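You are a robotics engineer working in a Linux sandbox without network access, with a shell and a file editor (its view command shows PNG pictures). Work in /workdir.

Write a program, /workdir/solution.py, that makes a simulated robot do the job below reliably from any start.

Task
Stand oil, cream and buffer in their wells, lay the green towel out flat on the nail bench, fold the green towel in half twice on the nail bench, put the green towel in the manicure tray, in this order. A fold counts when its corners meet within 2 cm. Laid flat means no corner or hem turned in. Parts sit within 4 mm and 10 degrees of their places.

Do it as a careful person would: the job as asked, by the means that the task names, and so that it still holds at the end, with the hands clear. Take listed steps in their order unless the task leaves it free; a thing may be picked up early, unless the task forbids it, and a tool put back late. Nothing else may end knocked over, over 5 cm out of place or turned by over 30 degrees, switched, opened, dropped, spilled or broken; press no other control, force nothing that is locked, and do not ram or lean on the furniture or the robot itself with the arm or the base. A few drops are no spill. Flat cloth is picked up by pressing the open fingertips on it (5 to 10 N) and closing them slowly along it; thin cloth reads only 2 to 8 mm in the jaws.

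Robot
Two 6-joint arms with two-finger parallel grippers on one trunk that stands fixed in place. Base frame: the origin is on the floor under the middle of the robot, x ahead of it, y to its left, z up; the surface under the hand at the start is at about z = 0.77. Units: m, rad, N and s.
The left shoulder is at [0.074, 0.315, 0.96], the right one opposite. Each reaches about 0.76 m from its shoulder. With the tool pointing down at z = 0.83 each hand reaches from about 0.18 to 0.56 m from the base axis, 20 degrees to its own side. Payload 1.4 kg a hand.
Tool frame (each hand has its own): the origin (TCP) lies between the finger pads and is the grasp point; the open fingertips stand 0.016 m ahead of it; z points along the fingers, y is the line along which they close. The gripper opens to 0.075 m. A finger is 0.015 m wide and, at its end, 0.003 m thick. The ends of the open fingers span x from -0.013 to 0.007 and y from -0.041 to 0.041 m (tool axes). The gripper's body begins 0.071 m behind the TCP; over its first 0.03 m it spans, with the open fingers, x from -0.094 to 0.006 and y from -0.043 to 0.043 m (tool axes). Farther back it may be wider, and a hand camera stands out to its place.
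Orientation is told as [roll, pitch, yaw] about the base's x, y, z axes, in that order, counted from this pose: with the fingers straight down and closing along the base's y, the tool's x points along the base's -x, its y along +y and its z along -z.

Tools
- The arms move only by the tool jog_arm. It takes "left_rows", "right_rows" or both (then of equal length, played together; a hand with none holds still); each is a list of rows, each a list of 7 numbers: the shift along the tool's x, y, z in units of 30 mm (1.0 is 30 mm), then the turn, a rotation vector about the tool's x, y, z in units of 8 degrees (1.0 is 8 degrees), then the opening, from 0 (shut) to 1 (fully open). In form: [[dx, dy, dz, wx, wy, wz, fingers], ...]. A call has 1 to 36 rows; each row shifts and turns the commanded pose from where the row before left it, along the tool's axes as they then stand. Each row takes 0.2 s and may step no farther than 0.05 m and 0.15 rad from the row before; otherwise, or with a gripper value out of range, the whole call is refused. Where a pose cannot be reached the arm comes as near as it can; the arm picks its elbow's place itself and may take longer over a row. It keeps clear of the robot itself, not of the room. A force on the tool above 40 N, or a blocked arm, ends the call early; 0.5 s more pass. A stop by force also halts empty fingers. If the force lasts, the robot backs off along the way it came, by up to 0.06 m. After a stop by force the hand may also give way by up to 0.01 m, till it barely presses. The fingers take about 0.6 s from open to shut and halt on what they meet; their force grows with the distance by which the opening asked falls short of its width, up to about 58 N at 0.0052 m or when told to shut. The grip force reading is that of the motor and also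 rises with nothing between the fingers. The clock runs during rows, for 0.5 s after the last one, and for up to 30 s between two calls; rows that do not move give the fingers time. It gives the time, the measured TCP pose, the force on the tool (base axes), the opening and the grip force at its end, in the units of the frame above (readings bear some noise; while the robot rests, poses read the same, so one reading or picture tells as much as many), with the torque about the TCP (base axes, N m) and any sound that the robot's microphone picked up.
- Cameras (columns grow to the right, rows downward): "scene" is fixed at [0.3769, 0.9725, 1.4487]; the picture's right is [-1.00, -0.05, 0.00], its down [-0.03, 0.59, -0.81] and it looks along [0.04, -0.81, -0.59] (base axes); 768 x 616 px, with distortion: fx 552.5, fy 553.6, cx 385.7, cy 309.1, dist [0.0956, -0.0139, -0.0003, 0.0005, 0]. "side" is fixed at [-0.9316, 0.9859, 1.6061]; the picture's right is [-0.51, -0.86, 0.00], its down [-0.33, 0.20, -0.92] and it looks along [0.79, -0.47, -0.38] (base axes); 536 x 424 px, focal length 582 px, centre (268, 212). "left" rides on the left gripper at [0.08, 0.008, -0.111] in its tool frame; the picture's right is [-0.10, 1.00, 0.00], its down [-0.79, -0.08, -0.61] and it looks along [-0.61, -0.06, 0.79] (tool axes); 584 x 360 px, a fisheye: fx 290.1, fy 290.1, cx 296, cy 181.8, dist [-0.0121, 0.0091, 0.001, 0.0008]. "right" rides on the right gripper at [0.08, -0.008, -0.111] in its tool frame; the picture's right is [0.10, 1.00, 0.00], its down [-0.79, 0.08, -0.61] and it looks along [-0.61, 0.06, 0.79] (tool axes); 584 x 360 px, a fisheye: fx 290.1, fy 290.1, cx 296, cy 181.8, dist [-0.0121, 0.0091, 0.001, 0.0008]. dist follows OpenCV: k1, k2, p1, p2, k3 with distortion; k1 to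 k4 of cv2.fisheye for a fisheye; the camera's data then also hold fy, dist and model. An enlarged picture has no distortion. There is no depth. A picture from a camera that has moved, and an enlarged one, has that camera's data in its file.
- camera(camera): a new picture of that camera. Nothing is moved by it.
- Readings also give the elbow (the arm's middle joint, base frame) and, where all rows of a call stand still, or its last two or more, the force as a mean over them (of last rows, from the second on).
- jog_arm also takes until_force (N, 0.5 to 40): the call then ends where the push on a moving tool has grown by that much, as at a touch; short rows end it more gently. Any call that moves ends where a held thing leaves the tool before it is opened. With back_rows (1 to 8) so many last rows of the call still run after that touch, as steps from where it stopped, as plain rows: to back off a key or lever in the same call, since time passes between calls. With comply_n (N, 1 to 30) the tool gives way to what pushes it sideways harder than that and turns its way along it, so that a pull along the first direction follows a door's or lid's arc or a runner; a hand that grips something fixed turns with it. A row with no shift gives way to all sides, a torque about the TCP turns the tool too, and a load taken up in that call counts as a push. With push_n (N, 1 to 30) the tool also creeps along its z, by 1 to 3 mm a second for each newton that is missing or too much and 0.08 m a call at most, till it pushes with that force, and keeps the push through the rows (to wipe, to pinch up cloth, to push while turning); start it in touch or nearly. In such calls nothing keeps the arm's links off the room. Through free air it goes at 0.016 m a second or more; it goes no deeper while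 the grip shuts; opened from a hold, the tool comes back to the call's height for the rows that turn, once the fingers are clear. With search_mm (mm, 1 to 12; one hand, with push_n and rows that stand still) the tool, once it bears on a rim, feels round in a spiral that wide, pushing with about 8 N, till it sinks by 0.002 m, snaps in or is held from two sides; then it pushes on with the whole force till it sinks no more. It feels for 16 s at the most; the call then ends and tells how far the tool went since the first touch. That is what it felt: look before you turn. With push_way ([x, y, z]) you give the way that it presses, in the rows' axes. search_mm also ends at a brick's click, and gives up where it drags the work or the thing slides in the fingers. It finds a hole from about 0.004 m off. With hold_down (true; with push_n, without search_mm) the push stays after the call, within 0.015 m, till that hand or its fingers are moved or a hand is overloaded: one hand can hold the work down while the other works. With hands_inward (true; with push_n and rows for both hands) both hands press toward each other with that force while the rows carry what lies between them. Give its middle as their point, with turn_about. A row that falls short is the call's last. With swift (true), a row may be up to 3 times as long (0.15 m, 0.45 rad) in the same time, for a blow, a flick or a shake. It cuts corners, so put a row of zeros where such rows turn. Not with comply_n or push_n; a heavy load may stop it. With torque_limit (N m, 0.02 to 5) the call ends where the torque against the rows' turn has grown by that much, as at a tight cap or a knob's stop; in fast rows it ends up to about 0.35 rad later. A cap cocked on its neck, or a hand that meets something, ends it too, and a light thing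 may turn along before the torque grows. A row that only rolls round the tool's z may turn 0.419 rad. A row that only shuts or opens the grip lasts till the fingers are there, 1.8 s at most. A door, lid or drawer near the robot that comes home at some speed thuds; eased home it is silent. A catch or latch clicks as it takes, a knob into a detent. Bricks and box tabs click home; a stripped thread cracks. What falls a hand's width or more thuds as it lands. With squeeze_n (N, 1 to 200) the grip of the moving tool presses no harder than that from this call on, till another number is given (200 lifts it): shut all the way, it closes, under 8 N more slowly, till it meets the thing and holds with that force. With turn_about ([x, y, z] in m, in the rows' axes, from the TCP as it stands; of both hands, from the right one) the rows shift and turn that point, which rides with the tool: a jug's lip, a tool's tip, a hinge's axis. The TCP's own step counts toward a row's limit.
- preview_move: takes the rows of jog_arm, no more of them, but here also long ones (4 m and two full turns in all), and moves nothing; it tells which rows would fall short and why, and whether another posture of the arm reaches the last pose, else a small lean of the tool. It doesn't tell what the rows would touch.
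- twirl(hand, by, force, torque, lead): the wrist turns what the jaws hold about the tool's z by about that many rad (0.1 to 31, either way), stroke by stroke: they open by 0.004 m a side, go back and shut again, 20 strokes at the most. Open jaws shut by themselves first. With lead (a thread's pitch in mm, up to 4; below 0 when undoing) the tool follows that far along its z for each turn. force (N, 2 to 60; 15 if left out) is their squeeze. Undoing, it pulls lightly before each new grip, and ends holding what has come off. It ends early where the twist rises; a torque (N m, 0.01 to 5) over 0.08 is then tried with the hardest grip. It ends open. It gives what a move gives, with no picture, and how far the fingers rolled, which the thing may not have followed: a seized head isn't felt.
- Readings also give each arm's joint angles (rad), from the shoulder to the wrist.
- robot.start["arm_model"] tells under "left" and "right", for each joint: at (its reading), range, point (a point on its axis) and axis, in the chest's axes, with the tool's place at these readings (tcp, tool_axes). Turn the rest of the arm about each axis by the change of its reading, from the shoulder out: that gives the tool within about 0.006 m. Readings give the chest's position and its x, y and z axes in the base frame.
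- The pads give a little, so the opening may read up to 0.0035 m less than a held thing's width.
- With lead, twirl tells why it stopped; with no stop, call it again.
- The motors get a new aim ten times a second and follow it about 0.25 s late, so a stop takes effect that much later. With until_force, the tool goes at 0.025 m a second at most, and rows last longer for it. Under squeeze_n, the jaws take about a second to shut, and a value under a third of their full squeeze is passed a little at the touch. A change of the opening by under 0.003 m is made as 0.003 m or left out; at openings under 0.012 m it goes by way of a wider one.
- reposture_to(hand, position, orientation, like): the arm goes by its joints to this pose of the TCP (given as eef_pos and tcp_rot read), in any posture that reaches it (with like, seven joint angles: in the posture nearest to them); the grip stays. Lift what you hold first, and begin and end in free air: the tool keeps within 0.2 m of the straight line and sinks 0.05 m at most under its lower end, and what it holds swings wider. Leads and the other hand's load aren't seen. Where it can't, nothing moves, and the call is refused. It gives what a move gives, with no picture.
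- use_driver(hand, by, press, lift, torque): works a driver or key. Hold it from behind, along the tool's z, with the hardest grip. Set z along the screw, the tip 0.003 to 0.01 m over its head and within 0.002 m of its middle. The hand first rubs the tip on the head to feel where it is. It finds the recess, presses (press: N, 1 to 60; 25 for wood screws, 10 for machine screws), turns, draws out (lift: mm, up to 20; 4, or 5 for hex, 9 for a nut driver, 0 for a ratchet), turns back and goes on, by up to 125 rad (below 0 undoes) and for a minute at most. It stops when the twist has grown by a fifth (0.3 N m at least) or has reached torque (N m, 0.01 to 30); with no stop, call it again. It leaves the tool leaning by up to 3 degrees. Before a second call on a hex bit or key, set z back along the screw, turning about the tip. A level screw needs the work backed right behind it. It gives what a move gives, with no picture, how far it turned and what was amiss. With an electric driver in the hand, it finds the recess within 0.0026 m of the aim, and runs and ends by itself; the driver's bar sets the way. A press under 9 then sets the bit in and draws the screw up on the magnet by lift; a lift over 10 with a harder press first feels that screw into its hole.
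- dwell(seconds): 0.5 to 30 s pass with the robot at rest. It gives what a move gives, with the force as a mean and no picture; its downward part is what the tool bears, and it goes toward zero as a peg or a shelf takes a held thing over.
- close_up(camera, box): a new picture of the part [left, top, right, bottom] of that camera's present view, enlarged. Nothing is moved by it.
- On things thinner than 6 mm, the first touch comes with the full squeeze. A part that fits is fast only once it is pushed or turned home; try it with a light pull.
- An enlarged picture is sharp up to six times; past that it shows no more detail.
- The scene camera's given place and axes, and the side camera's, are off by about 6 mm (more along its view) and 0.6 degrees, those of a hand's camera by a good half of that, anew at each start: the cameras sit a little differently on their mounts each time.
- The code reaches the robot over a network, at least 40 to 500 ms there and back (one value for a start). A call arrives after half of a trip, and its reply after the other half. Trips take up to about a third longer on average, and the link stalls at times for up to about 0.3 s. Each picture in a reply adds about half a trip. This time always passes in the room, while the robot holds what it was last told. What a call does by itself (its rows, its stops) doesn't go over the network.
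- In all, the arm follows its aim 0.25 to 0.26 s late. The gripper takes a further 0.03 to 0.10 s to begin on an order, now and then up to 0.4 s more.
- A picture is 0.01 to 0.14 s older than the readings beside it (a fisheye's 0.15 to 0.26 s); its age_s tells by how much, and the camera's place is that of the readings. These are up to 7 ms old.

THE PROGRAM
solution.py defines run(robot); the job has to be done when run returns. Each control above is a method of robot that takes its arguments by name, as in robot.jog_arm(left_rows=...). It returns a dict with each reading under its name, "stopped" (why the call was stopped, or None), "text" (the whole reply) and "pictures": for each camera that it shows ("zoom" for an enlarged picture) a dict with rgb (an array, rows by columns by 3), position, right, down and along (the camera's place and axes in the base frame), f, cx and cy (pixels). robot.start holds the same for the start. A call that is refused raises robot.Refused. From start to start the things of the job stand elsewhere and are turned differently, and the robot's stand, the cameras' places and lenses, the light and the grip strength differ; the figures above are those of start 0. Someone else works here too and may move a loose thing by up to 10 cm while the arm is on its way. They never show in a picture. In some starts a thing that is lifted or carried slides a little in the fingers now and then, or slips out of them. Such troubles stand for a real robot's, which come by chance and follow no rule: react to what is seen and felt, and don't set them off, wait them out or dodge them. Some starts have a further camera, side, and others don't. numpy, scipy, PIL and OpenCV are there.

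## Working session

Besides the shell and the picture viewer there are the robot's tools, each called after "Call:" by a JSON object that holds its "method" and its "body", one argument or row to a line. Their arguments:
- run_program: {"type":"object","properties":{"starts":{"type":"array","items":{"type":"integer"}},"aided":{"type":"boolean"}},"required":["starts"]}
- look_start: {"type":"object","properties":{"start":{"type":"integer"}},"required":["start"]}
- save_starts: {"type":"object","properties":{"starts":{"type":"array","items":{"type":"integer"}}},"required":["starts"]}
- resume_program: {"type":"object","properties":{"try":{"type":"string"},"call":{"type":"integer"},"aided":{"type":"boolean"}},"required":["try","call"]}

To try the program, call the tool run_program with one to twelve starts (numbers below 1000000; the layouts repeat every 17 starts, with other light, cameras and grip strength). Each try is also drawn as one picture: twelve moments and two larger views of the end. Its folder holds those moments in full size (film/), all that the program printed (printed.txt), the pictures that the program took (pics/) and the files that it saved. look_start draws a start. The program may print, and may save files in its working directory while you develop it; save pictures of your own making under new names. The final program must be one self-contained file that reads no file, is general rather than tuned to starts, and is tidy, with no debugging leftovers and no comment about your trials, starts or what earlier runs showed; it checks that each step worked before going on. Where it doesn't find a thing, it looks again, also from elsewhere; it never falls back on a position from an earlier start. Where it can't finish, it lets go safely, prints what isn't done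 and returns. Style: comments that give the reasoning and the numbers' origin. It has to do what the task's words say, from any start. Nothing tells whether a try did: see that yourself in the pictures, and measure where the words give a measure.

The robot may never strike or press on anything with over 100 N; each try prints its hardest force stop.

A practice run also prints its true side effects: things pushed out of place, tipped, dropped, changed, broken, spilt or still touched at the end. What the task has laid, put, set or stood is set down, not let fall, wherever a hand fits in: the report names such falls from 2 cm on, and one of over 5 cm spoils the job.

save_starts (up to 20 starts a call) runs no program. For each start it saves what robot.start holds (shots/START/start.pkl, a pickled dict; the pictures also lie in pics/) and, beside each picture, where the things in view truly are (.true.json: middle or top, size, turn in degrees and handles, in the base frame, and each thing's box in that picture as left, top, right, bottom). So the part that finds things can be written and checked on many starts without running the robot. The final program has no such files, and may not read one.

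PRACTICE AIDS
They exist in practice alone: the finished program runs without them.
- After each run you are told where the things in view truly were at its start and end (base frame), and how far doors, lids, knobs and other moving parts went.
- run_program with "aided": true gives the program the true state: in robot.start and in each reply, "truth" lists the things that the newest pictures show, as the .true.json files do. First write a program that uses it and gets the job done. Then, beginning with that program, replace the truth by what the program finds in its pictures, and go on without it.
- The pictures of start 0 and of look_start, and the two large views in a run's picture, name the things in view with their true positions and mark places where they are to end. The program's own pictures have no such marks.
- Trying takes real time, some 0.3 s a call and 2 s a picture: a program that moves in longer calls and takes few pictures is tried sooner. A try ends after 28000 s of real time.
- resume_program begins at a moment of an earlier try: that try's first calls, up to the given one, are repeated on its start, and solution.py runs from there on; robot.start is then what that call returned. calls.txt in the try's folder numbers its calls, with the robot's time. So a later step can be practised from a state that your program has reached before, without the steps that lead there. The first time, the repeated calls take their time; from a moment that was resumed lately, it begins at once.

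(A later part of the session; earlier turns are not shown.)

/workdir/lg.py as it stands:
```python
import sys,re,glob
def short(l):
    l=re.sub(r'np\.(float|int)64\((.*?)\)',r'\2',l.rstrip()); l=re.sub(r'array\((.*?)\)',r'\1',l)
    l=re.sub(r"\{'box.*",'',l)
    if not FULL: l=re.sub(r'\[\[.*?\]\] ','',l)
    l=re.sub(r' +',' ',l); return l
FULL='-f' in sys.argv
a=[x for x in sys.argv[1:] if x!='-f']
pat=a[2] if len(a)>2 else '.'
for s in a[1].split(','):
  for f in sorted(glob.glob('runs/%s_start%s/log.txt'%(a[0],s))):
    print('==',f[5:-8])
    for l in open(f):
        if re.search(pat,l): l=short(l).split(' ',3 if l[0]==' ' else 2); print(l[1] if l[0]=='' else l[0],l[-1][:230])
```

Call:
{"method": "run_program", "body": {
  "starts": [0,1,2,3,10,12,15,8],
  "aided": true
}}

```text
start 0: the program ran to its end; ended at 404 s after 191 calls; force stops 0; side effects: none; picture: runs/018_start0/film.png
truly, at the start (base frame, m): manicure tray middle [0.47, 0.443, 0.781], turned 4.0 degrees; cuticle oil middle [0.549, 0.388, 0.817], turned 14.0 degrees; hand cream middle [0.403, 0.394, 0.799], turned -11.0 degrees; nail buffer middle [0.48, 0.368, 0.821], turned 16.0 degrees; green towel middle [0.426, -0.219, 0.792], its own corners [[0.457, -0.149, 0.773], [0.317, -0.203, 0.773], [0.344, -0.318, 0.773], [0.535, -0.262, 0.842]], 26% lying open; nail bench top [0.522, 0.065, 0.77], turned -90.0 degrees; manicure tray top [0.472, 0.413, 0.776], turned 4.0 degrees; dust extractor switch middle [0.531, -0.44, 0.799], turned to -18.0 degrees (shut -18.0, open 18.0); dust extractor drawer middle [0.611, -0.305, 0.789], slid to -0.0 (shut 0.0, open 0.16); dust filter middle [0.622, -0.305, 0.798], turned -90.0 degrees; worn gel swatch middle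 [0.642, -0.305, 0.847], turned -90.0 degrees; pink t-shirt middle [0.459, -0.559, 0.803], its own corners (two of the hem, then the upper outer ends) [[0.45, -0.479, 0.771], [0.461, -0.55, 0.771], [0.359, -0.607, 0.771], [0.531, -0.503, 0.771]], the middle of its top edge [0.435, -0.644, 0.775], 20% lying open; dust extractor middle [0.642, -0.335, 0.807], turned -90.0 degrees; nail drill switch middle [0.654, -0.615, 0.87], slid to -0.0 (shut 0.0, open 0.012); nail drill middle [0.67, -0.615, 0.878], turned -90.0 degrees; nail drill dock middle [0.662, -0.615, 0.802], turned -90.0 degrees
truly, at the end (base frame, m): manicure tray middle [0.47, 0.443, 0.781], turned 4.0 degrees; cuticle oil middle [0.549, 0.388, 0.817], turned 14.0 degrees; hand cream middle [0.403, 0.394, 0.799], turned -11.0 degrees; nail buffer middle [0.48, 0.368, 0.821], turned 16.0 degrees; green towel middle [0.547, 0.021, 0.785], its own corners [[0.619, -0.143, 0.774], [0.536, 0.195, 0.773], [0.48, 0.148, 0.773], [0.436, -0.147, 0.776]], 39% lying open; nail bench top [0.522, 0.065, 0.77], turned -90.0 degrees; manicure tray top [0.472, 0.413, 0.776], turned 4.0 degrees; worn gel swatch middle [0.642, -0.305, 0.847], turned -90.0 degrees; dust extractor drawer middle [0.611, -0.305, 0.789], slid to -0.0 (shut 0.0, open 0.16); dust filter middle [0.622, -0.305, 0.798], turned -90.0 degrees; make-up mirror switch middle [0.642, 0.415, 0.811], turned to -18.0 degrees (shut -18.0, open 18.0); dust extractor switch middle [0.531, -0.44, 0.799], turned to -18.0 degrees (shut -18.0, open 18.0); dust extractor middle [0.642, -0.335, 0.807], turned -90.0 degrees; make-up mirror middle [0.682, 0.505, 0.995], turned -90.0 degrees
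truly, parts that move: dust extractor switch turns from -18 (shut) to 18 (open) degrees: -18 at the start, -18 to -18 on the way, -18 at the end; dust extractor drawer slides from 0 (shut) to 160 (open) mm: -0 at the start, -0 to -0 on the way, -0 at the end; nail drill switch slides from 0 (shut) to 12 (open) mm: -0 at the start, -0 to -0 on the way, -0 at the end; make-up mirror switch turns from -18 (shut) to 18 (open) degrees: -18 at the start, -18 to -18 on the way, -18 at the end; nail cupboard right door turns from 0 (shut) to 100 (open) degrees: 0 at the start, 0 to 0 on the way, 0 at the end
trouble the towel does not lie flat

start 1: the program ran to its end; ended at 360 s after 157 calls; force stops 0; side effects: none; picture: runs/018_start1/film.png
truly, at the start (base frame, m): manicure tray middle [0.469, 0.364, 0.781], turned 91.0 degrees; cuticle oil middle [0.528, 0.44, 0.817], turned 101.0 degrees; hand cream middle [0.515, 0.295, 0.799], turned 76.0 degrees; nail buffer middle [0.544, 0.37, 0.821], turned 103.0 degrees; green towel middle [0.411, -0.439, 0.797], its own corners [[0.45, -0.378, 0.773], [0.304, -0.426, 0.773], [0.338, -0.396, 0.825], [0.535, -0.52, 0.805]], 22% lying open; nail bench top [0.522, -0.085, 0.77], turned -90.0 degrees; manicure tray top [0.499, 0.365, 0.776], turned 91.0 degrees; wax pot middle [0.432, 0.69, 0.804], turned -90.0 degrees; make-up mirror middle [0.682, 0.355, 0.995], turned -90.0 degrees
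truly, at the end (base frame, m): manicure tray middle [0.469, 0.364, 0.781], turned 91.0 degrees; cuticle oil middle [0.528, 0.44, 0.817], turned 101.0 degrees; hand cream middle [0.515, 0.295, 0.799], turned 76.0 degrees; nail buffer middle [0.544, 0.37, 0.821], turned 103.0 degrees; green towel middle [0.529, -0.111, 0.779], its own corners [[0.413, 0.059, 0.774], [0.547, -0.331, 0.774], [0.462, -0.293, 0.774], [0.572, 0.065, 0.779]], 54% lying open; nail bench top [0.522, -0.085, 0.77], turned -90.0 degrees; manicure tray top [0.499, 0.365, 0.776], turned 91.0 degrees; worn gel swatch middle [0.642, -0.455, 0.847], turned -90.0 degrees; dust extractor drawer middle [0.611, -0.455, 0.789], slid to -0.0 (shut 0.0, open 0.16); dust filter middle [0.622, -0.455, 0.798], turned -90.0 degrees; make-up mirror switch middle [0.643, 0.265, 0.811], turned to -18.0 degrees (shut -18.0, open 18.0); dust extractor switch middle [0.531, -0.59, 0.799], turned to -18.0 degrees (shut -18.0, open 18.0); dust extractor middle [0.642, -0.485, 0.807], turned -90.0 degrees; make-up mirror middle [0.682, 0.355, 0.995], turned -90.0 degrees
truly, parts that move: dust extractor switch turns from -18 (shut) to 18 (open) degrees: -18 at the start, -18 to -18 on the way, -18 at the end; dust extractor drawer slides from 0 (shut) to 160 (open) mm: -0 at the start, -0 to -0 on the way, -0 at the end; nail drill switch slides from 0 (shut) to 12 (open) mm: -0 at the start, -0 to -0 on the way, -0 at the end; nail cupboard right door turns from 0 (shut) to 100 (open) degrees: 0 at the start, 0 to 0 on the way, 0 at the end; make-up mirror switch turns from -18 (shut) to 18 (open) degrees: -18 at the start, -18 to -18 on the way, -18 at the end
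trouble the towel does not lie flat

start 2: the program ran to its end; ended at 335 s after 103 calls; force stops 0; side effects: none; picture: runs/018_start2/film.png
truly, at the start (base frame, m): manicure tray middle [0.467, 0.395, 0.781], turned -90.0 degrees; cuticle oil middle [0.407, 0.32, 0.817], turned -80.0 degrees; hand cream middle [0.422, 0.465, 0.799], turned -105.0 degrees; nail buffer middle [0.392, 0.39, 0.821], turned -78.0 degrees; green towel middle [0.424, -0.235, 0.8], its own corners [[0.449, -0.172, 0.773], [0.315, -0.236, 0.773], [0.334, -0.213, 0.816], [0.54, -0.27, 0.845]], 21% lying open; nail bench top [0.522, 0.065, 0.77], turned -90.0 degrees; manicure tray top [0.437, 0.395, 0.776], turned -90.0 degrees
truly, at the end (base frame, m): manicure tray middle [0.467, 0.395, 0.781], turned -90.0 degrees; cuticle oil middle [0.407, 0.32, 0.817], turned -80.0 degrees; hand cream middle [0.422, 0.465, 0.799], turned -105.0 degrees; nail buffer middle [0.392, 0.39, 0.821], turned -78.0 degrees; green towel middle [0.53, 0.027, 0.775], its own corners [[0.424, -0.052, 0.782], [0.418, 0.237, 0.78], [0.687, 0.206, 0.773], [0.655, -0.183, 0.785]], 88% lying open; nail bench top [0.522, 0.065, 0.77], turned -90.0 degrees; manicure tray top [0.437, 0.395, 0.776], turned -90.0 degrees; pink t-shirt middle [0.458, -0.559, 0.803], its own corners (two of the hem, then the upper outer ends) [[0.45, -0.479, 0.771], [0.46, -0.551, 0.771], [0.359, -0.607, 0.771], [0.531, -0.503, 0.771]], the middle of its top edge [0.434, -0.644, 0.775], 20% lying open; blank swatch middle [0.402, -0.785, 0.777], turned -90.0 degrees; dust extractor switch middle [0.531, -0.44, 0.799], turned to -18.0 degrees (shut -18.0, open 18.0)
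truly, parts that move: dust extractor switch turns from -18 (shut) to 18 (open) degrees: -18 at the start, -18 to -18 on the way, -18 at the end; dust extractor drawer slides from 0 (shut) to 160 (open) mm: -0 at the start, -0 to -0 on the way, -0 at the end; nail drill switch slides from 0 (shut) to 12 (open) mm: -0 at the start, -0 to -0 on the way, -0 at the end; make-up mirror switch turns from -18 (shut) to 18 (open) degrees: -18 at the start, -18 to -18 on the way, -18 at the end; nail cupboard right door turns from 0 (shut) to 100 (open) degrees: 0 at the start, 0 to 0 on the way, 0 at the end
trouble the towel does not lie flat

start 3: the program ran to its end; ended at 444 s after 201 calls; force stops 0; side effects: none; picture: runs/018_start3/film.png
truly, at the start (base frame, m): manicure tray middle [0.519, 0.248, 0.781], turned -91.0 degrees; cuticle oil middle [0.458, 0.173, 0.817], turned -81.0 degrees; hand cream middle [0.475, 0.318, 0.799], turned -106.0 degrees; nail buffer middle [0.444, 0.243, 0.821], turned -79.0 degrees; green towel middle [0.453, -0.438, 0.797], its own corners [[0.483, -0.374, 0.773], [0.343, -0.424, 0.772], [0.362, -0.398, 0.814], [0.585, -0.522, 0.789]], 23% lying open; nail bench top [0.572, -0.085, 0.77], turned -90.0 degrees; manicure tray top [0.489, 0.248, 0.776], turned -91.0 degrees; wax pot middle [0.482, 0.69, 0.804], turned -90.0 degrees
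truly, at the end (base frame, m): manicure tray middle [0.519, 0.248, 0.781], turned -91.0 degrees; cuticle oil middle [0.458, 0.173, 0.817], turned -81.0 degrees; hand cream middle [0.475, 0.318, 0.799], turned -106.0 degrees; nail buffer middle [0.444, 0.243, 0.821], turned -79.0 degrees; green towel middle [0.565, -0.119, 0.775], its own corners [[0.653, -0.311, 0.778], [0.627, 0.081, 0.793], [0.453, 0.088, 0.773], [0.449, -0.327, 0.774]], 78% lying open; nail bench top [0.572, -0.085, 0.77], turned -90.0 degrees; manicure tray top [0.489, 0.248, 0.776], turned -91.0 degrees; dust extractor drawer middle [0.661, -0.455, 0.789], slid to -0.0 (shut 0.0, open 0.16); worn gel swatch middle [0.692, -0.455, 0.847], turned -90.0 degrees; dust filter middle [0.672, -0.455, 0.798], turned -90.0 degrees; dust extractor switch middle [0.581, -0.59, 0.799], turned to -18.0 degrees (shut -18.0, open 18.0); make-up mirror switch middle [0.693, 0.265, 0.811], turned to -18.0 degrees (shut -18.0, open 18.0); dust extractor middle [0.692, -0.485, 0.807], turned -90.0 degrees
truly, parts that move: dust extractor switch turns from -18 (shut) to 18 (open) degrees: -18 at the start, -18 to -18 on the way, -18 at the end; dust extractor drawer slides from 0 (shut) to 160 (open) mm: -0 at the start, -0 to -0 on the way, -0 at the end; nail drill switch slides from 0 (shut) to 12 (open) mm: -0 at the start, -0 to -0 on the way, -0 at the end; nail cupboard right door turns from 0 (shut) to 100 (open) degrees: 0 at the start, 0 to 0 on the way, 0 at the end; make-up mirror switch turns from -18 (shut) to 18 (open) degrees: -18 at the start, -18 to -18 on the way, -18 at the end
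trouble the towel does not lie flat

start 10: the program ran to its end; ended at 463 s after 190 calls; force stops 0; side effects: none; picture: runs/018_start10/film.png
truly, at the start (base frame, m): manicure tray middle [0.561, 0.281, 0.781], turned -89.0 degrees; cuticle oil middle [0.503, 0.205, 0.817], turned -79.0 degrees; hand cream middle [0.515, 0.35, 0.799], turned -104.0 degrees; nail buffer middle [0.487, 0.274, 0.821], turned -77.0 degrees; green towel middle [0.508, -0.331, 0.798], its own corners [[0.554, -0.277, 0.773], [0.403, -0.32, 0.773], [0.422, -0.305, 0.813], [0.614, -0.394, 0.825]], 20% lying open; nail bench top [0.622, -0.035, 0.77], turned -90.0 degrees; manicure tray top [0.531, 0.28, 0.776], turned -89.0 degrees
truly, at the end (base frame, m): manicure tray middle [0.561, 0.281, 0.781], turned -89.0 degrees; cuticle oil middle [0.503, 0.205, 0.817], turned -79.0 degrees; hand cream middle [0.515, 0.35, 0.799], turned -104.0 degrees; nail buffer middle [0.487, 0.274, 0.821], turned -77.0 degrees; green towel middle [0.56, -0.124, 0.783], its own corners [[0.506, -0.101, 0.78], [0.576, 0.066, 0.777], [0.553, 0.003, 0.779], [0.526, -0.288, 0.809]], 36% lying open; nail bench top [0.622, -0.035, 0.77], turned -90.0 degrees; manicure tray top [0.531, 0.28, 0.776], turned -89.0 degrees; pink t-shirt middle [0.558, -0.659, 0.803], its own corners (two of the hem, then the upper outer ends) [[0.55, -0.579, 0.771], [0.56, -0.651, 0.771], [0.459, -0.707, 0.771], [0.631, -0.603, 0.771]], the middle of its top edge [0.534, -0.744, 0.775], 20% lying open
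truly, parts that move: dust extractor drawer slides from 0 (shut) to 160 (open) mm: -0 at the start, -0 to -0 on the way, -0 at the end; dust extractor switch turns from -18 (shut) to 18 (open) degrees: -18 at the start, -18 to -18 on the way, -18 at the end; nail drill switch slides from 0 (shut) to 12 (open) mm: -0 at the start, -0 to -0 on the way, -0 at the end; make-up mirror switch turns from -18 (shut) to 18 (open) degrees: -18 at the start, -18 to -18 on the way, -18 at the end; nail cupboard right door turns from 0 (shut) to 100 (open) degrees: 0 at the start, 0 to 0 on the way, 0 at the end
trouble the towel does not lie flat

start 12: the program ran to its end; ended at 332 s after 148 calls; force stops 0; side effects: none; picture: runs/018_start12/film.png
truly, at the start (base frame, m): manicure tray middle [0.517, 0.395, 0.781], turned -90.0 degrees; cuticle oil middle [0.457, 0.32, 0.817], turned -80.0 degrees; hand cream middle [0.472, 0.465, 0.799], turned -105.0 degrees; nail buffer middle [0.442, 0.39, 0.821], turned -78.0 degrees; green towel middle [0.471, -0.302, 0.796], its own corners [[0.513, -0.245, 0.773], [0.363, -0.262, 0.773], [0.385, -0.25, 0.81], [0.585, -0.409, 0.791]], 24% lying open; nail bench top [0.572, 0.065, 0.77], turned -90.0 degrees; manicure tray top [0.487, 0.395, 0.776], turned -90.0 degrees
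truly, at the end (base frame, m): manicure tray middle [0.517, 0.395, 0.781], turned -90.0 degrees; cuticle oil middle [0.457, 0.32, 0.817], turned -80.0 degrees; hand cream middle [0.472, 0.465, 0.799], turned -105.0 degrees; nail buffer middle [0.442, 0.39, 0.821], turned -78.0 degrees; green towel middle [0.581, 0.028, 0.775], its own corners [[0.641, 0.21, 0.779], [0.646, -0.164, 0.778], [0.477, -0.18, 0.781], [0.473, 0.231, 0.782]], 74% lying open; nail bench top [0.572, 0.065, 0.77], turned -90.0 degrees; manicure tray top [0.487, 0.395, 0.776], turned -90.0 degrees; worn gel swatch middle [0.692, -0.305, 0.847], turned -90.0 degrees; dust extractor drawer middle [0.661, -0.305, 0.789], slid to -0.0 (shut 0.0, open 0.16); dust filter middle [0.672, -0.305, 0.798], turned -90.0 degrees; dust extractor switch middle [0.581, -0.44, 0.799], turned to -18.0 degrees (shut -18.0, open 18.0); make-up mirror switch middle [0.693, 0.415, 0.811], turned to -18.0 degrees (shut -18.0, open 18.0); dust extractor middle [0.692, -0.335, 0.807], turned -90.0 degrees; make-up mirror middle [0.732, 0.505, 0.995], turned -90.0 degrees
truly, parts that move: dust extractor switch turns from -18 (shut) to 18 (open) degrees: -18 at the start, -18 to -18 on the way, -18 at the end; dust extractor drawer slides from 0 (shut) to 160 (open) mm: -0 at the start, -0 to -0 on the way, -0 at the end; nail drill switch slides from 0 (shut) to 12 (open) mm: -0 at the start, -0 to -0 on the way, -0 at the end; make-up mirror switch turns from -18 (shut) to 18 (open) degrees: -18 at the start, -18 to -18 on the way, -18 at the end; nail cupboard right door turns from 0 (shut) to 100 (open) degrees: 0 at the start, 0 to 0 on the way, 0 at the end
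trouble the towel does not lie flat

start 15: the program ran to its end; ended at 423 s after 161 calls; force stops 0; side effects: none; picture: runs/018_start15/film.png
truly, at the start (base frame, m): manicure tray middle [0.417, 0.245, 0.781], turned -90.0 degrees; cuticle oil middle [0.357, 0.17, 0.817], turned -80.0 degrees; hand cream middle [0.372, 0.315, 0.799], turned -105.0 degrees; nail buffer middle [0.342, 0.24, 0.821], turned -78.0 degrees; green towel middle [0.338, -0.339, 0.791], its own corners [[0.372, -0.274, 0.773], [0.219, -0.296, 0.754], [0.246, -0.302, 0.824], [0.485, -0.414, 0.792]], 27% lying open; nail bench top [0.472, -0.085, 0.77], turned -90.0 degrees; manicure tray top [0.387, 0.245, 0.776], turned -90.0 degrees; wax pot middle [0.382, 0.69, 0.804], turned -90.0 degrees; make-up mirror middle [0.632, 0.355, 0.995], turned -90.0 degrees; make-up mirror switch middle [0.593, 0.265, 0.811], turned to -18.0 degrees (shut -18.0, open 18.0); wax heater dial middle [0.501, 0.757, 0.81], turned to 0.0 degrees (shut 0.0, open 180.0)
truly, at the end (base frame, m): manicure tray middle [0.417, 0.245, 0.781], turned -90.0 degrees; cuticle oil middle [0.357, 0.17, 0.817], turned -80.0 degrees; hand cream middle [0.372, 0.315, 0.799], turned -105.0 degrees; nail buffer middle [0.342, 0.24, 0.821], turned -78.0 degrees; green towel middle [0.442, -0.124, 0.776], its own corners [[0.565, 0.081, 0.773], [0.547, -0.267, 0.778], [0.376, -0.345, 0.775], [0.297, 0.058, 0.776]], 82% lying open; nail bench top [0.472, -0.085, 0.77], turned -90.0 degrees; manicure tray top [0.387, 0.245, 0.776], turned -90.0 degrees; worn gel swatch middle [0.592, -0.455, 0.847], turned -90.0 degrees; dust extractor drawer middle [0.561, -0.455, 0.789], slid to -0.0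 (shut 0.0, open 0.16); dust filter middle [0.572, -0.455, 0.798], turned -90.0 degrees; make-up mirror switch middle [0.593, 0.265, 0.811], turned to -18.0 degrees (shut -18.0, open 18.0); dust extractor switch middle [0.481, -0.59, 0.799], turned to -18.0 degrees (shut -18.0, open 18.0); dust extractor middle [0.592, -0.485, 0.807], turned -90.0 degrees; make-up mirror middle [0.632, 0.355, 0.995], turned -90.0 degrees
truly, parts that move: make-up mirror switch turns from -18 (shut) to 18 (open) degrees: -18 at the start, -18 to -18 on the way, -18 at the end; wax heater dial turns from 0 (shut) to 180 (open) degrees: 0 at the start, 0 to 0 on the way, 0 at the end; dust extractor switch turns from -18 (shut) to 18 (open) degrees: -18 at the start, -18 to -18 on the way, -18 at the end; dust extractor drawer slides from 0 (shut) to 160 (open) mm: -0 at the start, -0 to -0 on the way, -0 at the end; nail drill switch slides from 0 (shut) to 12 (open) mm: -0 at the start, -0 to -0 on the way, -0 at the end; nail cupboard right door turns from 0 (shut) to 100 (open) degrees: 0 at the start, 0 to 0 on the way, 0 at the end
trouble the towel does not lie flat

start 8: the program ran to its end; ended at 344 s after 155 calls; force stops 0; side effects: none; picture: runs/018_start8/film.png
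truly, at the start (base frame, m): manicure tray middle [0.462, 0.344, 0.781], turned 88.0 degrees; cuticle oil middle [0.524, 0.417, 0.817], turned 98.0 degrees; hand cream middle [0.505, 0.272, 0.799], turned 73.0 degrees; nail buffer middle [0.537, 0.346, 0.821], turned 100.0 degrees; green towel middle [0.422, -0.375, 0.795], its own corners [[0.463, -0.313, 0.773], [0.317, -0.35, 0.773], [0.337, -0.325, 0.809], [0.53, -0.469, 0.796]], 23% lying open; nail bench top [0.522, -0.035, 0.77], turned -90.0 degrees; manicure tray top [0.492, 0.343, 0.776], turned 88.0 degrees; wax pot middle [0.432, 0.74, 0.804], turned -90.0 degrees; make-up mirror middle [0.682, 0.405, 0.995], turned -90.0 degrees
truly, at the end (base frame, m): manicure tray middle [0.462, 0.344, 0.781], turned 88.0 degrees; cuticle oil middle [0.524, 0.417, 0.817], turned 98.0 degrees; hand cream middle [0.505, 0.272, 0.799], turned 73.0 degrees; nail buffer middle [0.537, 0.346, 0.821], turned 100.0 degrees; green towel middle [0.504, -0.051, 0.775], its own corners [[0.364, -0.236, 0.773], [0.439, 0.17, 0.775], [0.608, 0.13, 0.775], [0.541, -0.255, 0.779]], 75% lying open; nail bench top [0.522, -0.035, 0.77], turned -90.0 degrees; manicure tray top [0.492, 0.343, 0.776], turned 88.0 degrees; worn gel swatch middle [0.642, -0.405, 0.847], turned -90.0 degrees; dust extractor drawer middle [0.611, -0.405, 0.789], slid to -0.0 (shut 0.0, open 0.16); dust filter middle [0.622, -0.405, 0.798], turned -90.0 degrees; make-up mirror switch middle [0.643, 0.315, 0.811], turned to -18.0 degrees (shut -18.0, open 18.0); dust extractor switch middle [0.531, -0.54, 0.799], turned to -18.0 degrees (shut -18.0, open 18.0); dust extractor middle [0.642, -0.435, 0.807], turned -90.0 degrees; make-up mirror middle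 [0.682, 0.405, 0.995], turned -90.0 degrees
truly, parts that move: dust extractor switch turns from -18 (shut) to 18 (open) degrees: -18 at the start, -18 to -18 on the way, -18 at the end; make-up mirror switch turns from -18 (shut) to 18 (open) degrees: -18 at the start, -18 to -18 on the way, -18 at the end; dust extractor drawer slides from 0 (shut) to 160 (open) mm: -0 at the start, -0 to -0 on the way, -0 at the end; nail drill switch slides from 0 (shut) to 12 (open) mm: -0 at the start, -0 to -0 on the way, -0 at the end; nail cupboard right door turns from 0 (shut) to 100 (open) degrees: 0 at the start, 0 to 0 on the way, 0 at the end
trouble the towel does not lie flat
```

```bash
cd /workdir; python3 lg.py 018 0,1,2,3 'took|length|laid|hangs|apex|TROU|stopped|LOST|inspect|near hem|down' -f | cut -c1-170
```

```text
== 018_start0
2.8 #2 near hem 173.7 [np.True_, np.True_]
19.8 #12 took [('right', 11.5)] [[441, -135, 3], [299, -204, 3], [338, -308, 3], [519, -266, 72]] open 0.25 top 0.842
50.5 #26 took [('right', 4.0)] [[449, -225, 3], [330, -241, 3], [408, -245, 3], [415, -166, 3]] open 0.24 top 0.846
65.3 #30 length 419.7
81.5 #40 took [('left', 2.5)] [[320, -150, 3], [467, 105, 5], [364, 46, 6], [414, -245, 29]] open 0.51 top 0.821
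85.2 #41 hangs 374.7 [[263, -107, 81], [268, 269, 181], [190, 198, 187], [255, -102, 271]] open 0.29 top 1.062
89.1 #42 laid out [[352, -128, 3], [486, 264, 5], [442, 190, 13], [554, -113, 25]] open 0.63 top 0.823
100.9 #47 apex [ 60.3 -163.7] [ 54.3 -166. ] [198.4 347.8]
114.0 #55 took [('right', 4.0)] [[374, -85, 11], [483, 256, 5], [443, 188, 14], [581, -187, 36]] open 0.61 top 0.813
117.9 #56 hangs 288.0 [[249, -103, 291], [251, 218, 221], [203, 173, 214], [293, -157, 123]] open 0.26 top 1.106
122.8 #57 laid out [[581, -103, 12], [513, 207, 6], [472, 162, 11], [434, -148, 10]] open 0.37 top 0.825
129.0 #62 inspect [364.1 190.9] short 68.4 area 0.319 [[574, -143, 9], [512, 206, 6], [473, 163, 8], [434, -148, 9]] open 0.38 top 0.820
129.0 #62 checkpoint laid0
129.0 #62 near hem 359.0 [np.False_, np.True_]
150.4 #73 took [('right', 4.0)] [[592, -149, 11], [511, 206, 6], [473, 161, 7], [457, -145, 5]] open 0.36 top 0.823
182.4 #89 took [('right', 4.3)] [[485, -310, 5], [438, 27, 16], [434, 1, 3], [360, -379, 3]] open 0.54 top 0.815
197.9 #93 length 403.7
213.2 #103 took [('left', 6.0)] [[366, 33, 10], [417, -279, 16], [293, -163, 3], [461, 39, 21]] open 0.49 top 0.823
217.1 #104 hangs 358.7 [[161, 177, 237], [274, -115, 271], [162, -73, 67], [245, 231, 263]] open 0.37 top 1.067
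221.1 #105 laid out [[447, 168, 38], [572, -121, 28], [326, -75, 3], [535, 225, 11]] open 0.59 top 0.819
228.6 #111 apex [ 40.8 -105.2] [ 63.3 -108.2] [229.3 289.2]
248.6 #120 took [('right', 5.0)] [[487, 169, 34], [601, -195, 4], [391, -34, 11], [576, 226, 20]] open 0.59 top 0.823
252.7 #121 hangs 287.4 [[188, 104, 308], [302, -120, 101], [252, -112, 298], [248, 197, 298]] open 0.29 top 1.107
257.2 #122 laid out [[593, 111, 38], [404, -127, 5], [589, -114, 23], [567, 192, 13]] open 0.36 top 0.831
263.4 #127 inspect [345.5 255.4] short 113.6 area 0.321 [[589, 113, 39], [411, -129, 6], [682, -103, 3], [577, 214, 21]] open 0.43 top 0.829
263.4 #127 checkpoint laid1
263.4 #127 near hem 380.1 [np.False_, np.True_]
289.9 #139 took [('right', 5.0)] [[580, 115, 41], [410, -105, 4], [675, -107, 3], [543, 217, 5]] open 0.41 top 0.826
325.9 #155 took [('right', 5.0)] [[415, -26, 3], [343, -274, 3], [423, -199, 3], [423, 39, 6]] open 0.36 top 0.816
341.1 #159 length 413.8
353.5 #166 stopped: stopped in row 12 (left hand): the held thing left the tool; the commanded pose is now the measured one
355.8 #168 took [('left', 2.5)] [[370, -170, 3], [461, 85, 3], [398, -36, 3], [398, -258, 14]] open 0.48 top 0.814
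359.5 #169 hangs 368.8 [[250, -121, 55], [298, 266, 167], [224, 196, 172], [249, -105, 259]] open 0.22 top 1.063
363.6 #170 laid out [[329, -121, 3], [467, 269, 3], [443, 184, 9], [549, -104, 27]] open 0.67 top 0.823
369.9 #175 apex [ 45.3 -126.2] [ 34.8 -160. ] [219.1 339.6]
384.0 #184 took [('right', 4.0)] [[356, -80, 12], [467, 262, 3], [446, 180, 9], [586, -195, 20]] open 0.65 top 0.813
388.1 #185 hangs 288.1 [[255, -104, 292], [285, 206, 199], [218, 161, 205], [301, -145, 112]] open 0.25 top 1.104
392.7 #186 laid out [[586, -106, 14], [527, 191, 4], [474, 142, 3], [419, -148, 6]] open 0.38 top 0.824
403.5 #191 inspect [341.9 218.1] short 67.6 area 0.343 [[605, -149, 4], [529, 191, 3], [472, 145, 3], [422, -149, 6]] open 0.39 top 0.822
403.5 #191 checkpoint laid2
403.5 #191 TROUBLE the towel does not lie flat ['run']
== 018_start1
2.9 #2 near hem 207.9 [np.True_, np.True_]
23.2 #13 took [('right', 6.2)] [[467, -370, 3], [297, -425, 3], [344, -431, 59], [523, -520, 36]] open 0.23 top 0.838
54.2 #27 took [('right', 4.2)] [[333, -211, 55], [340, -353, 3], [370, -507, 3], [520, -181, 3]] open 0.41 top 0.825
70.0 #31 length 357.1
99.8 #43 took [('right', 8.1)] [[336, -437, 31], [411, -137, 28], [421, -92, 8], [447, -271, 32]] open 0.34 top 0.825
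115.6 #47 length 376.0
130.3 #55 took [('left', 2.5)] [[360, -126, 3], [398, -422, 14], [290, -434, 7], [472, -109, 50]] open 0.45 top 0.821
134.5 #56 hangs 331.0 [[212, 8, 83], [256, -256, 269], [193, -301, 172], [227, 84, 260]] open 0.34 top 1.079
138.6 #57 laid out [[374, -3, 3], [553, -262, 26], [442, -310, 8], [522, 79, 3]] open 0.50 top 0.830
145.3 #62 apex [ 78.7 100.6] [77.2 96.9] [ 188.4 -265.2]
158.5 #69 took [('left', 3.9)] [[399, -43, 9], [556, -264, 27], [446, -311, 7], [483, 95, 3]] open 0.49 top 0.831
163.0 #70 hangs 285.5 [[260, 38, 290], [258, -238, 312], [223, -215, 208], [329, 95, 159]] open 0.27 top 1.129
167.9 #71 laid out [[580, 34, 14], [550, -242, 11], [450, -197, 7], [495, 108, 3]] open 0.36 top 0.817
174.4 #76 inspect [419.3 170.1] short 82.8 area 0.356 [[578, 63, 9], [484, -322, 6], [424, -180, 7], [500, 103, 3]] open 0.41 top 0.813
174.4 #76 checkpoint laid0
174.4 #76 near hem 397.3 [np.True_, np.True_]
196.5 #87 took [('right', 4.2)] [[578, 64, 8], [476, -312, 5], [422, -190, 30], [500, 103, 3]] open 0.38 top 0.823
227.3 #102 took [('right', 4.2)] [[361, -113, 5], [473, -345, 3], [352, -487, 6], [421, -96, 42]] open 0.44 top 0.815
243.0 #106 length 363.9
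275.4 #120 took [('right', 3.9)] [[366, -450, 28], [485, -124, 26], [421, -88, 4], [350, -297, 3]] open 0.37 top 0.820
290.9 #124 length 410.4
305.2 #132 stopped: stopped in row 12 (left hand): the held thing left the tool; the commanded pose is now the measured one
312.2 #134 took [('left', 5.0)] [[461, -114, 24], [402, -429, 3], [288, -391, 5], [428, -76, 3]] open 0.44 top 0.825
316.2 #135 hangs 365.4 [[258, 88, 257], [254, -277, 193], [201, -340, 193], [246, 36, 39]] open 0.25 top 1.068
320.2 #136 laid out [[546, 78, 11], [495, -283, 3], [433, -358, 18], [290, 30, 7]] open 0.77 top 0.814
329.6 #142 apex [ -8.3 129.9] [ 57.7 138.9] [ 255.5 -317. ]
344.3 #150 took [('left', 4.2)] [[616, 112, 3], [551, -278, 3], [486, -352, 6], [376, 5, 13]] open 0.77 top 0.811
348.7 #151 hangs 287.5 [[327, 63, 112], [254, -291, 235], [138, -258, 245], [259, 52, 294]] open 0.41 top 1.103
353.5 #152 laid out [[409, 65, 6], [538, -319, 34], [457, -288, 29], [580, 46, 18]] open 0.51 top 0.824
359.4 #157 inspect [403.4 237.4] short 80.6 area 0.521 [[409, 64, 4], [541, -327, 4], [456, -288, 4], [568, 69, 9]] open 0.54 top 0.820
359.4 #157 checkpoint laid1
359.4 #157 TROUBLE the towel does not lie flat ['run']
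== 018_start2
4.8 #2 near hem 115.4 [np.False_, np.True_]
25.8 #13 took [('right', 13.3)] [[444, -159, 3], [323, -239, 3], [342, -251, 57], [542, -274, 75]] open 0.21 top 0.859
60.6 #28 took [('right', 5.2)] [[418, -227, 3], [341, -232, 9], [379, -382, 3], [396, -169, 26]] open 0.28 top 0.839
76.4 #32 length 418.3
98.2 #41 took [('left', 4.7)] [[388, -141, 18], [543, 40, 20], [425, -59, 3], [431, -282, 17]] open 0.39 top 0.822
102.5 #42 hangs 373.3 [[220, -85, 79], [269, 212, 259], [261, 110, 60], [281, -140, 263]] open 0.25 top 1.065
106.6 #43 laid out [[407, -112, 8], [558, 212, 8], [357, 74, 3], [597, -137, 44]] open 0.53 top 0.841
118.7 #48 apex [66.6 34.9] [51.6 46.9] [ 218.9 -228.1]
133.2 #55 took [('left', 4.2)] [[404, -110, 3], [560, 245, 3], [385, 44, 11], [582, -143, 24]] open 0.53 top 0.818
137.6 #56 hangs 288.5 [[244, -59, 111], [313, 229, 110], [268, 177, 291], [283, -107, 301]] open 0.20 top 1.111
142.4 #57 laid out [[422, -56, 12], [424, 234, 10], [590, 173, 11], [599, -113, 16]] open 0.71 top 0.820
159.5 #62 inspect [385.8 300.6] short 44.4 area 0.748 [[430, -55, 12], [425, 234, 10], [694, 201, 3], [660, -188, 15]] open 0.88 top 0.804
159.5 #62 checkpoint laid0
159.5 #62 near hem 334.3 [np.True_, np.False_]
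167.8 #65 LOST the right hand finds no pinch there
176.6 #67 near hem 344.1 [np.True_, np.False_]
185.4 #69 LOST the right hand finds no pinch there
194.0 #71 near hem 344.1 [np.True_, np.False_]
202.9 #73 LOST the right hand finds no pinch there
211.5 #75 near hem 344.1 [np.True_, np.False_]
220.5 #77 LOST the right hand finds no pinch there
229.1 #79 near hem 344.1 [np.True_, np.False_]
238.1 #81 LOST the right hand finds no pinch there
246.9 #83 near hem 344.1 [np.True_, np.False_]
255.9 #85 LOST the right hand finds no pinch there
264.5 #87 near hem 344.1 [np.True_, np.False_]
273.4 #89 LOST the right hand finds no pinch there
282.0 #91 near hem 344.1 [np.True_, np.False_]
290.8 #93 LOST the right hand finds no pinch there
299.4 #95 near hem 344.1 [np.True_, np.False_]
308.3 #97 LOST the right hand finds no pinch there
317.0 #99 near hem 344.1 [np.True_, np.False_]
325.9 #101 LOST the right hand finds no pinch there
334.6 #103 TROUBLE the towel does not lie flat ['run']
== 018_start3
2.6 #2 near hem 102.8 [np.False_, np.True_]
18.5 #12 took [('right', 9.0)] [[494, -342, 3], [345, -424, 2], [380, -455, 69], [590, -519, 13]] open 0.24 top 0.852
51.1 #26 took [('right', 6.1)] [[492, -190, 3], [362, -364, 3], [408, -526, 4], [513, -315, 3]] open 0.37 top 0.821
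66.2 #30 length 364.5
93.7 #42 took [('right', 8.3)] [[382, -384, 3], [460, -135, 29], [599, -125, 19], [452, -406, 34]] open 0.57 top 0.814
109.1 #46 length 324.8
133.1 #58 took [('right', 6.7)] [[444, -142, 3], [467, -424, 38], [554, -276, 19], [549, -137, 7]] open 0.34 top 0.828
147.7 #62 length 313.9
177.1 #76 took [('right', 6.1)] [[481, -291, 8], [624, -210, 38], [363, -210, 3], [427, -420, 40]] open 0.43 top 0.834
177.1 #76 LOST the towel does not hang open
186.1 #81 near hem 307.4 [np.True_, np.True_]
208.5 #90 took [('right', 2.6)] [[471, -281, 8], [496, -168, 3], [349, -204, 3], [394, -424, 27]] open 0.38 top 0.834
241.3 #103 took [('right', 4.5)] [[467, -277, 34], [405, -363, 15], [469, -218, 15], [533, -185, 11]] open 0.30 top 0.813
256.3 #107 length 419.0
268.2 #114 stopped: stopped in row 12 (left hand): the held thing left the tool; the commanded pose is now the measured one
270.4 #116 took [('left', 2.9)] [[502, -106, 22], [509, -251, 35], [450, -431, 9], [451, -162, 3]] open 0.40 top 0.823
274.0 #117 hangs 374.0 [[291, 64, 254], [218, -145, 135], [301, -290, 259], [276, -23, 64]] open 0.27 top 1.058
278.1 #118 laid out [[588, 71, 4], [415, -190, 29], [587, -291, 12], [394, -26, 3]] open 0.54 top 0.807
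285.5 #124 apex [42.6 93.5] [74.1 83.8] [ 220.5 -264.6]
304.0 #133 took [('left', 5.1)] [[634, 113, 3], [450, -202, 17], [634, -288, 24], [448, -62, 17]] open 0.53 top 0.820
308.2 #134 hangs 293.8 [[376, 94, 87], [241, -67, 228], [299, -255, 302], [285, 42, 292]] open 0.26 top 1.099
312.4 #135 laid out [[437, 104, 9], [548, -63, 19], [636, -247, 22], [616, 56, 17]] open 0.45 top 0.819
318.2 #140 inspect [409.2 247.1] short 123.5 area 0.420 [[440, 105, 9], [549, -64, 21], [617, -312, 26], [616, 68, 9]] open 0.46 top 0.809
318.2 #140 checkpoint laid1
318.2 #140 near hem 449.9 [np.True_, np.True_]
338.5 #152 took [('right', 7.0)] [[436, 85, 9], [558, -91, 27], [583, -289, 17], [613, 60, 9]] open 0.43 top 0.824
365.9 #167 took [('right', 6.7)] [[405, -246, 5], [397, -396, 32], [394, -426, 3], [423, -272, 37]] open 0.24 top 0.829
381.2 #171 length 384.8
393.5 #179 took [('left', 3.8)] [[432, -420, 3], [525, -118, 19], [471, -163, 3], [448, -436, 28]] open 0.42 top 0.821
397.7 #180 hangs 339.8 [[280, -263, 108], [307, 63, 260], [301, -39, 51], [295, -269, 268]] open 0.32 top 1.063
401.7 #181 laid out [[430, -258, 3], [599, 72, 21], [432, -33, 3], [598, -266, 28]] open 0.52 top 0.818
407.8 #186 apex [ 77.1 -137.5] [ 80.1 -143.5] [177.8 319.7]
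420.4 #194 took [('right', 3.8)] [[460, -226, 10], [598, 74, 17], [438, -39, 3], [611, -279, 51]] open 0.51 top 0.823
424.5 #195 hangs 296.8 [[313, -278, 297], [305, 46, 288], [352, 62, 67], [395, -335, 113]] open 0.30 top 1.107
428.7 #196 laid out [[634, -273, 6], [627, 49, 10], [451, 91, 3], [450, -324, 3]] open 0.77 top 0.810
444.0 #201 inspect [415.4 255.9] short 36.2 area 0.731 [[655, -306, 8], [625, 86, 23], [451, 91, 3], [452, -324, 4]] open 0.78 top 0.793
444.0 #201 checkpoint laid2
444.0 #201 TROUBLE the towel does not lie flat ['run']
```

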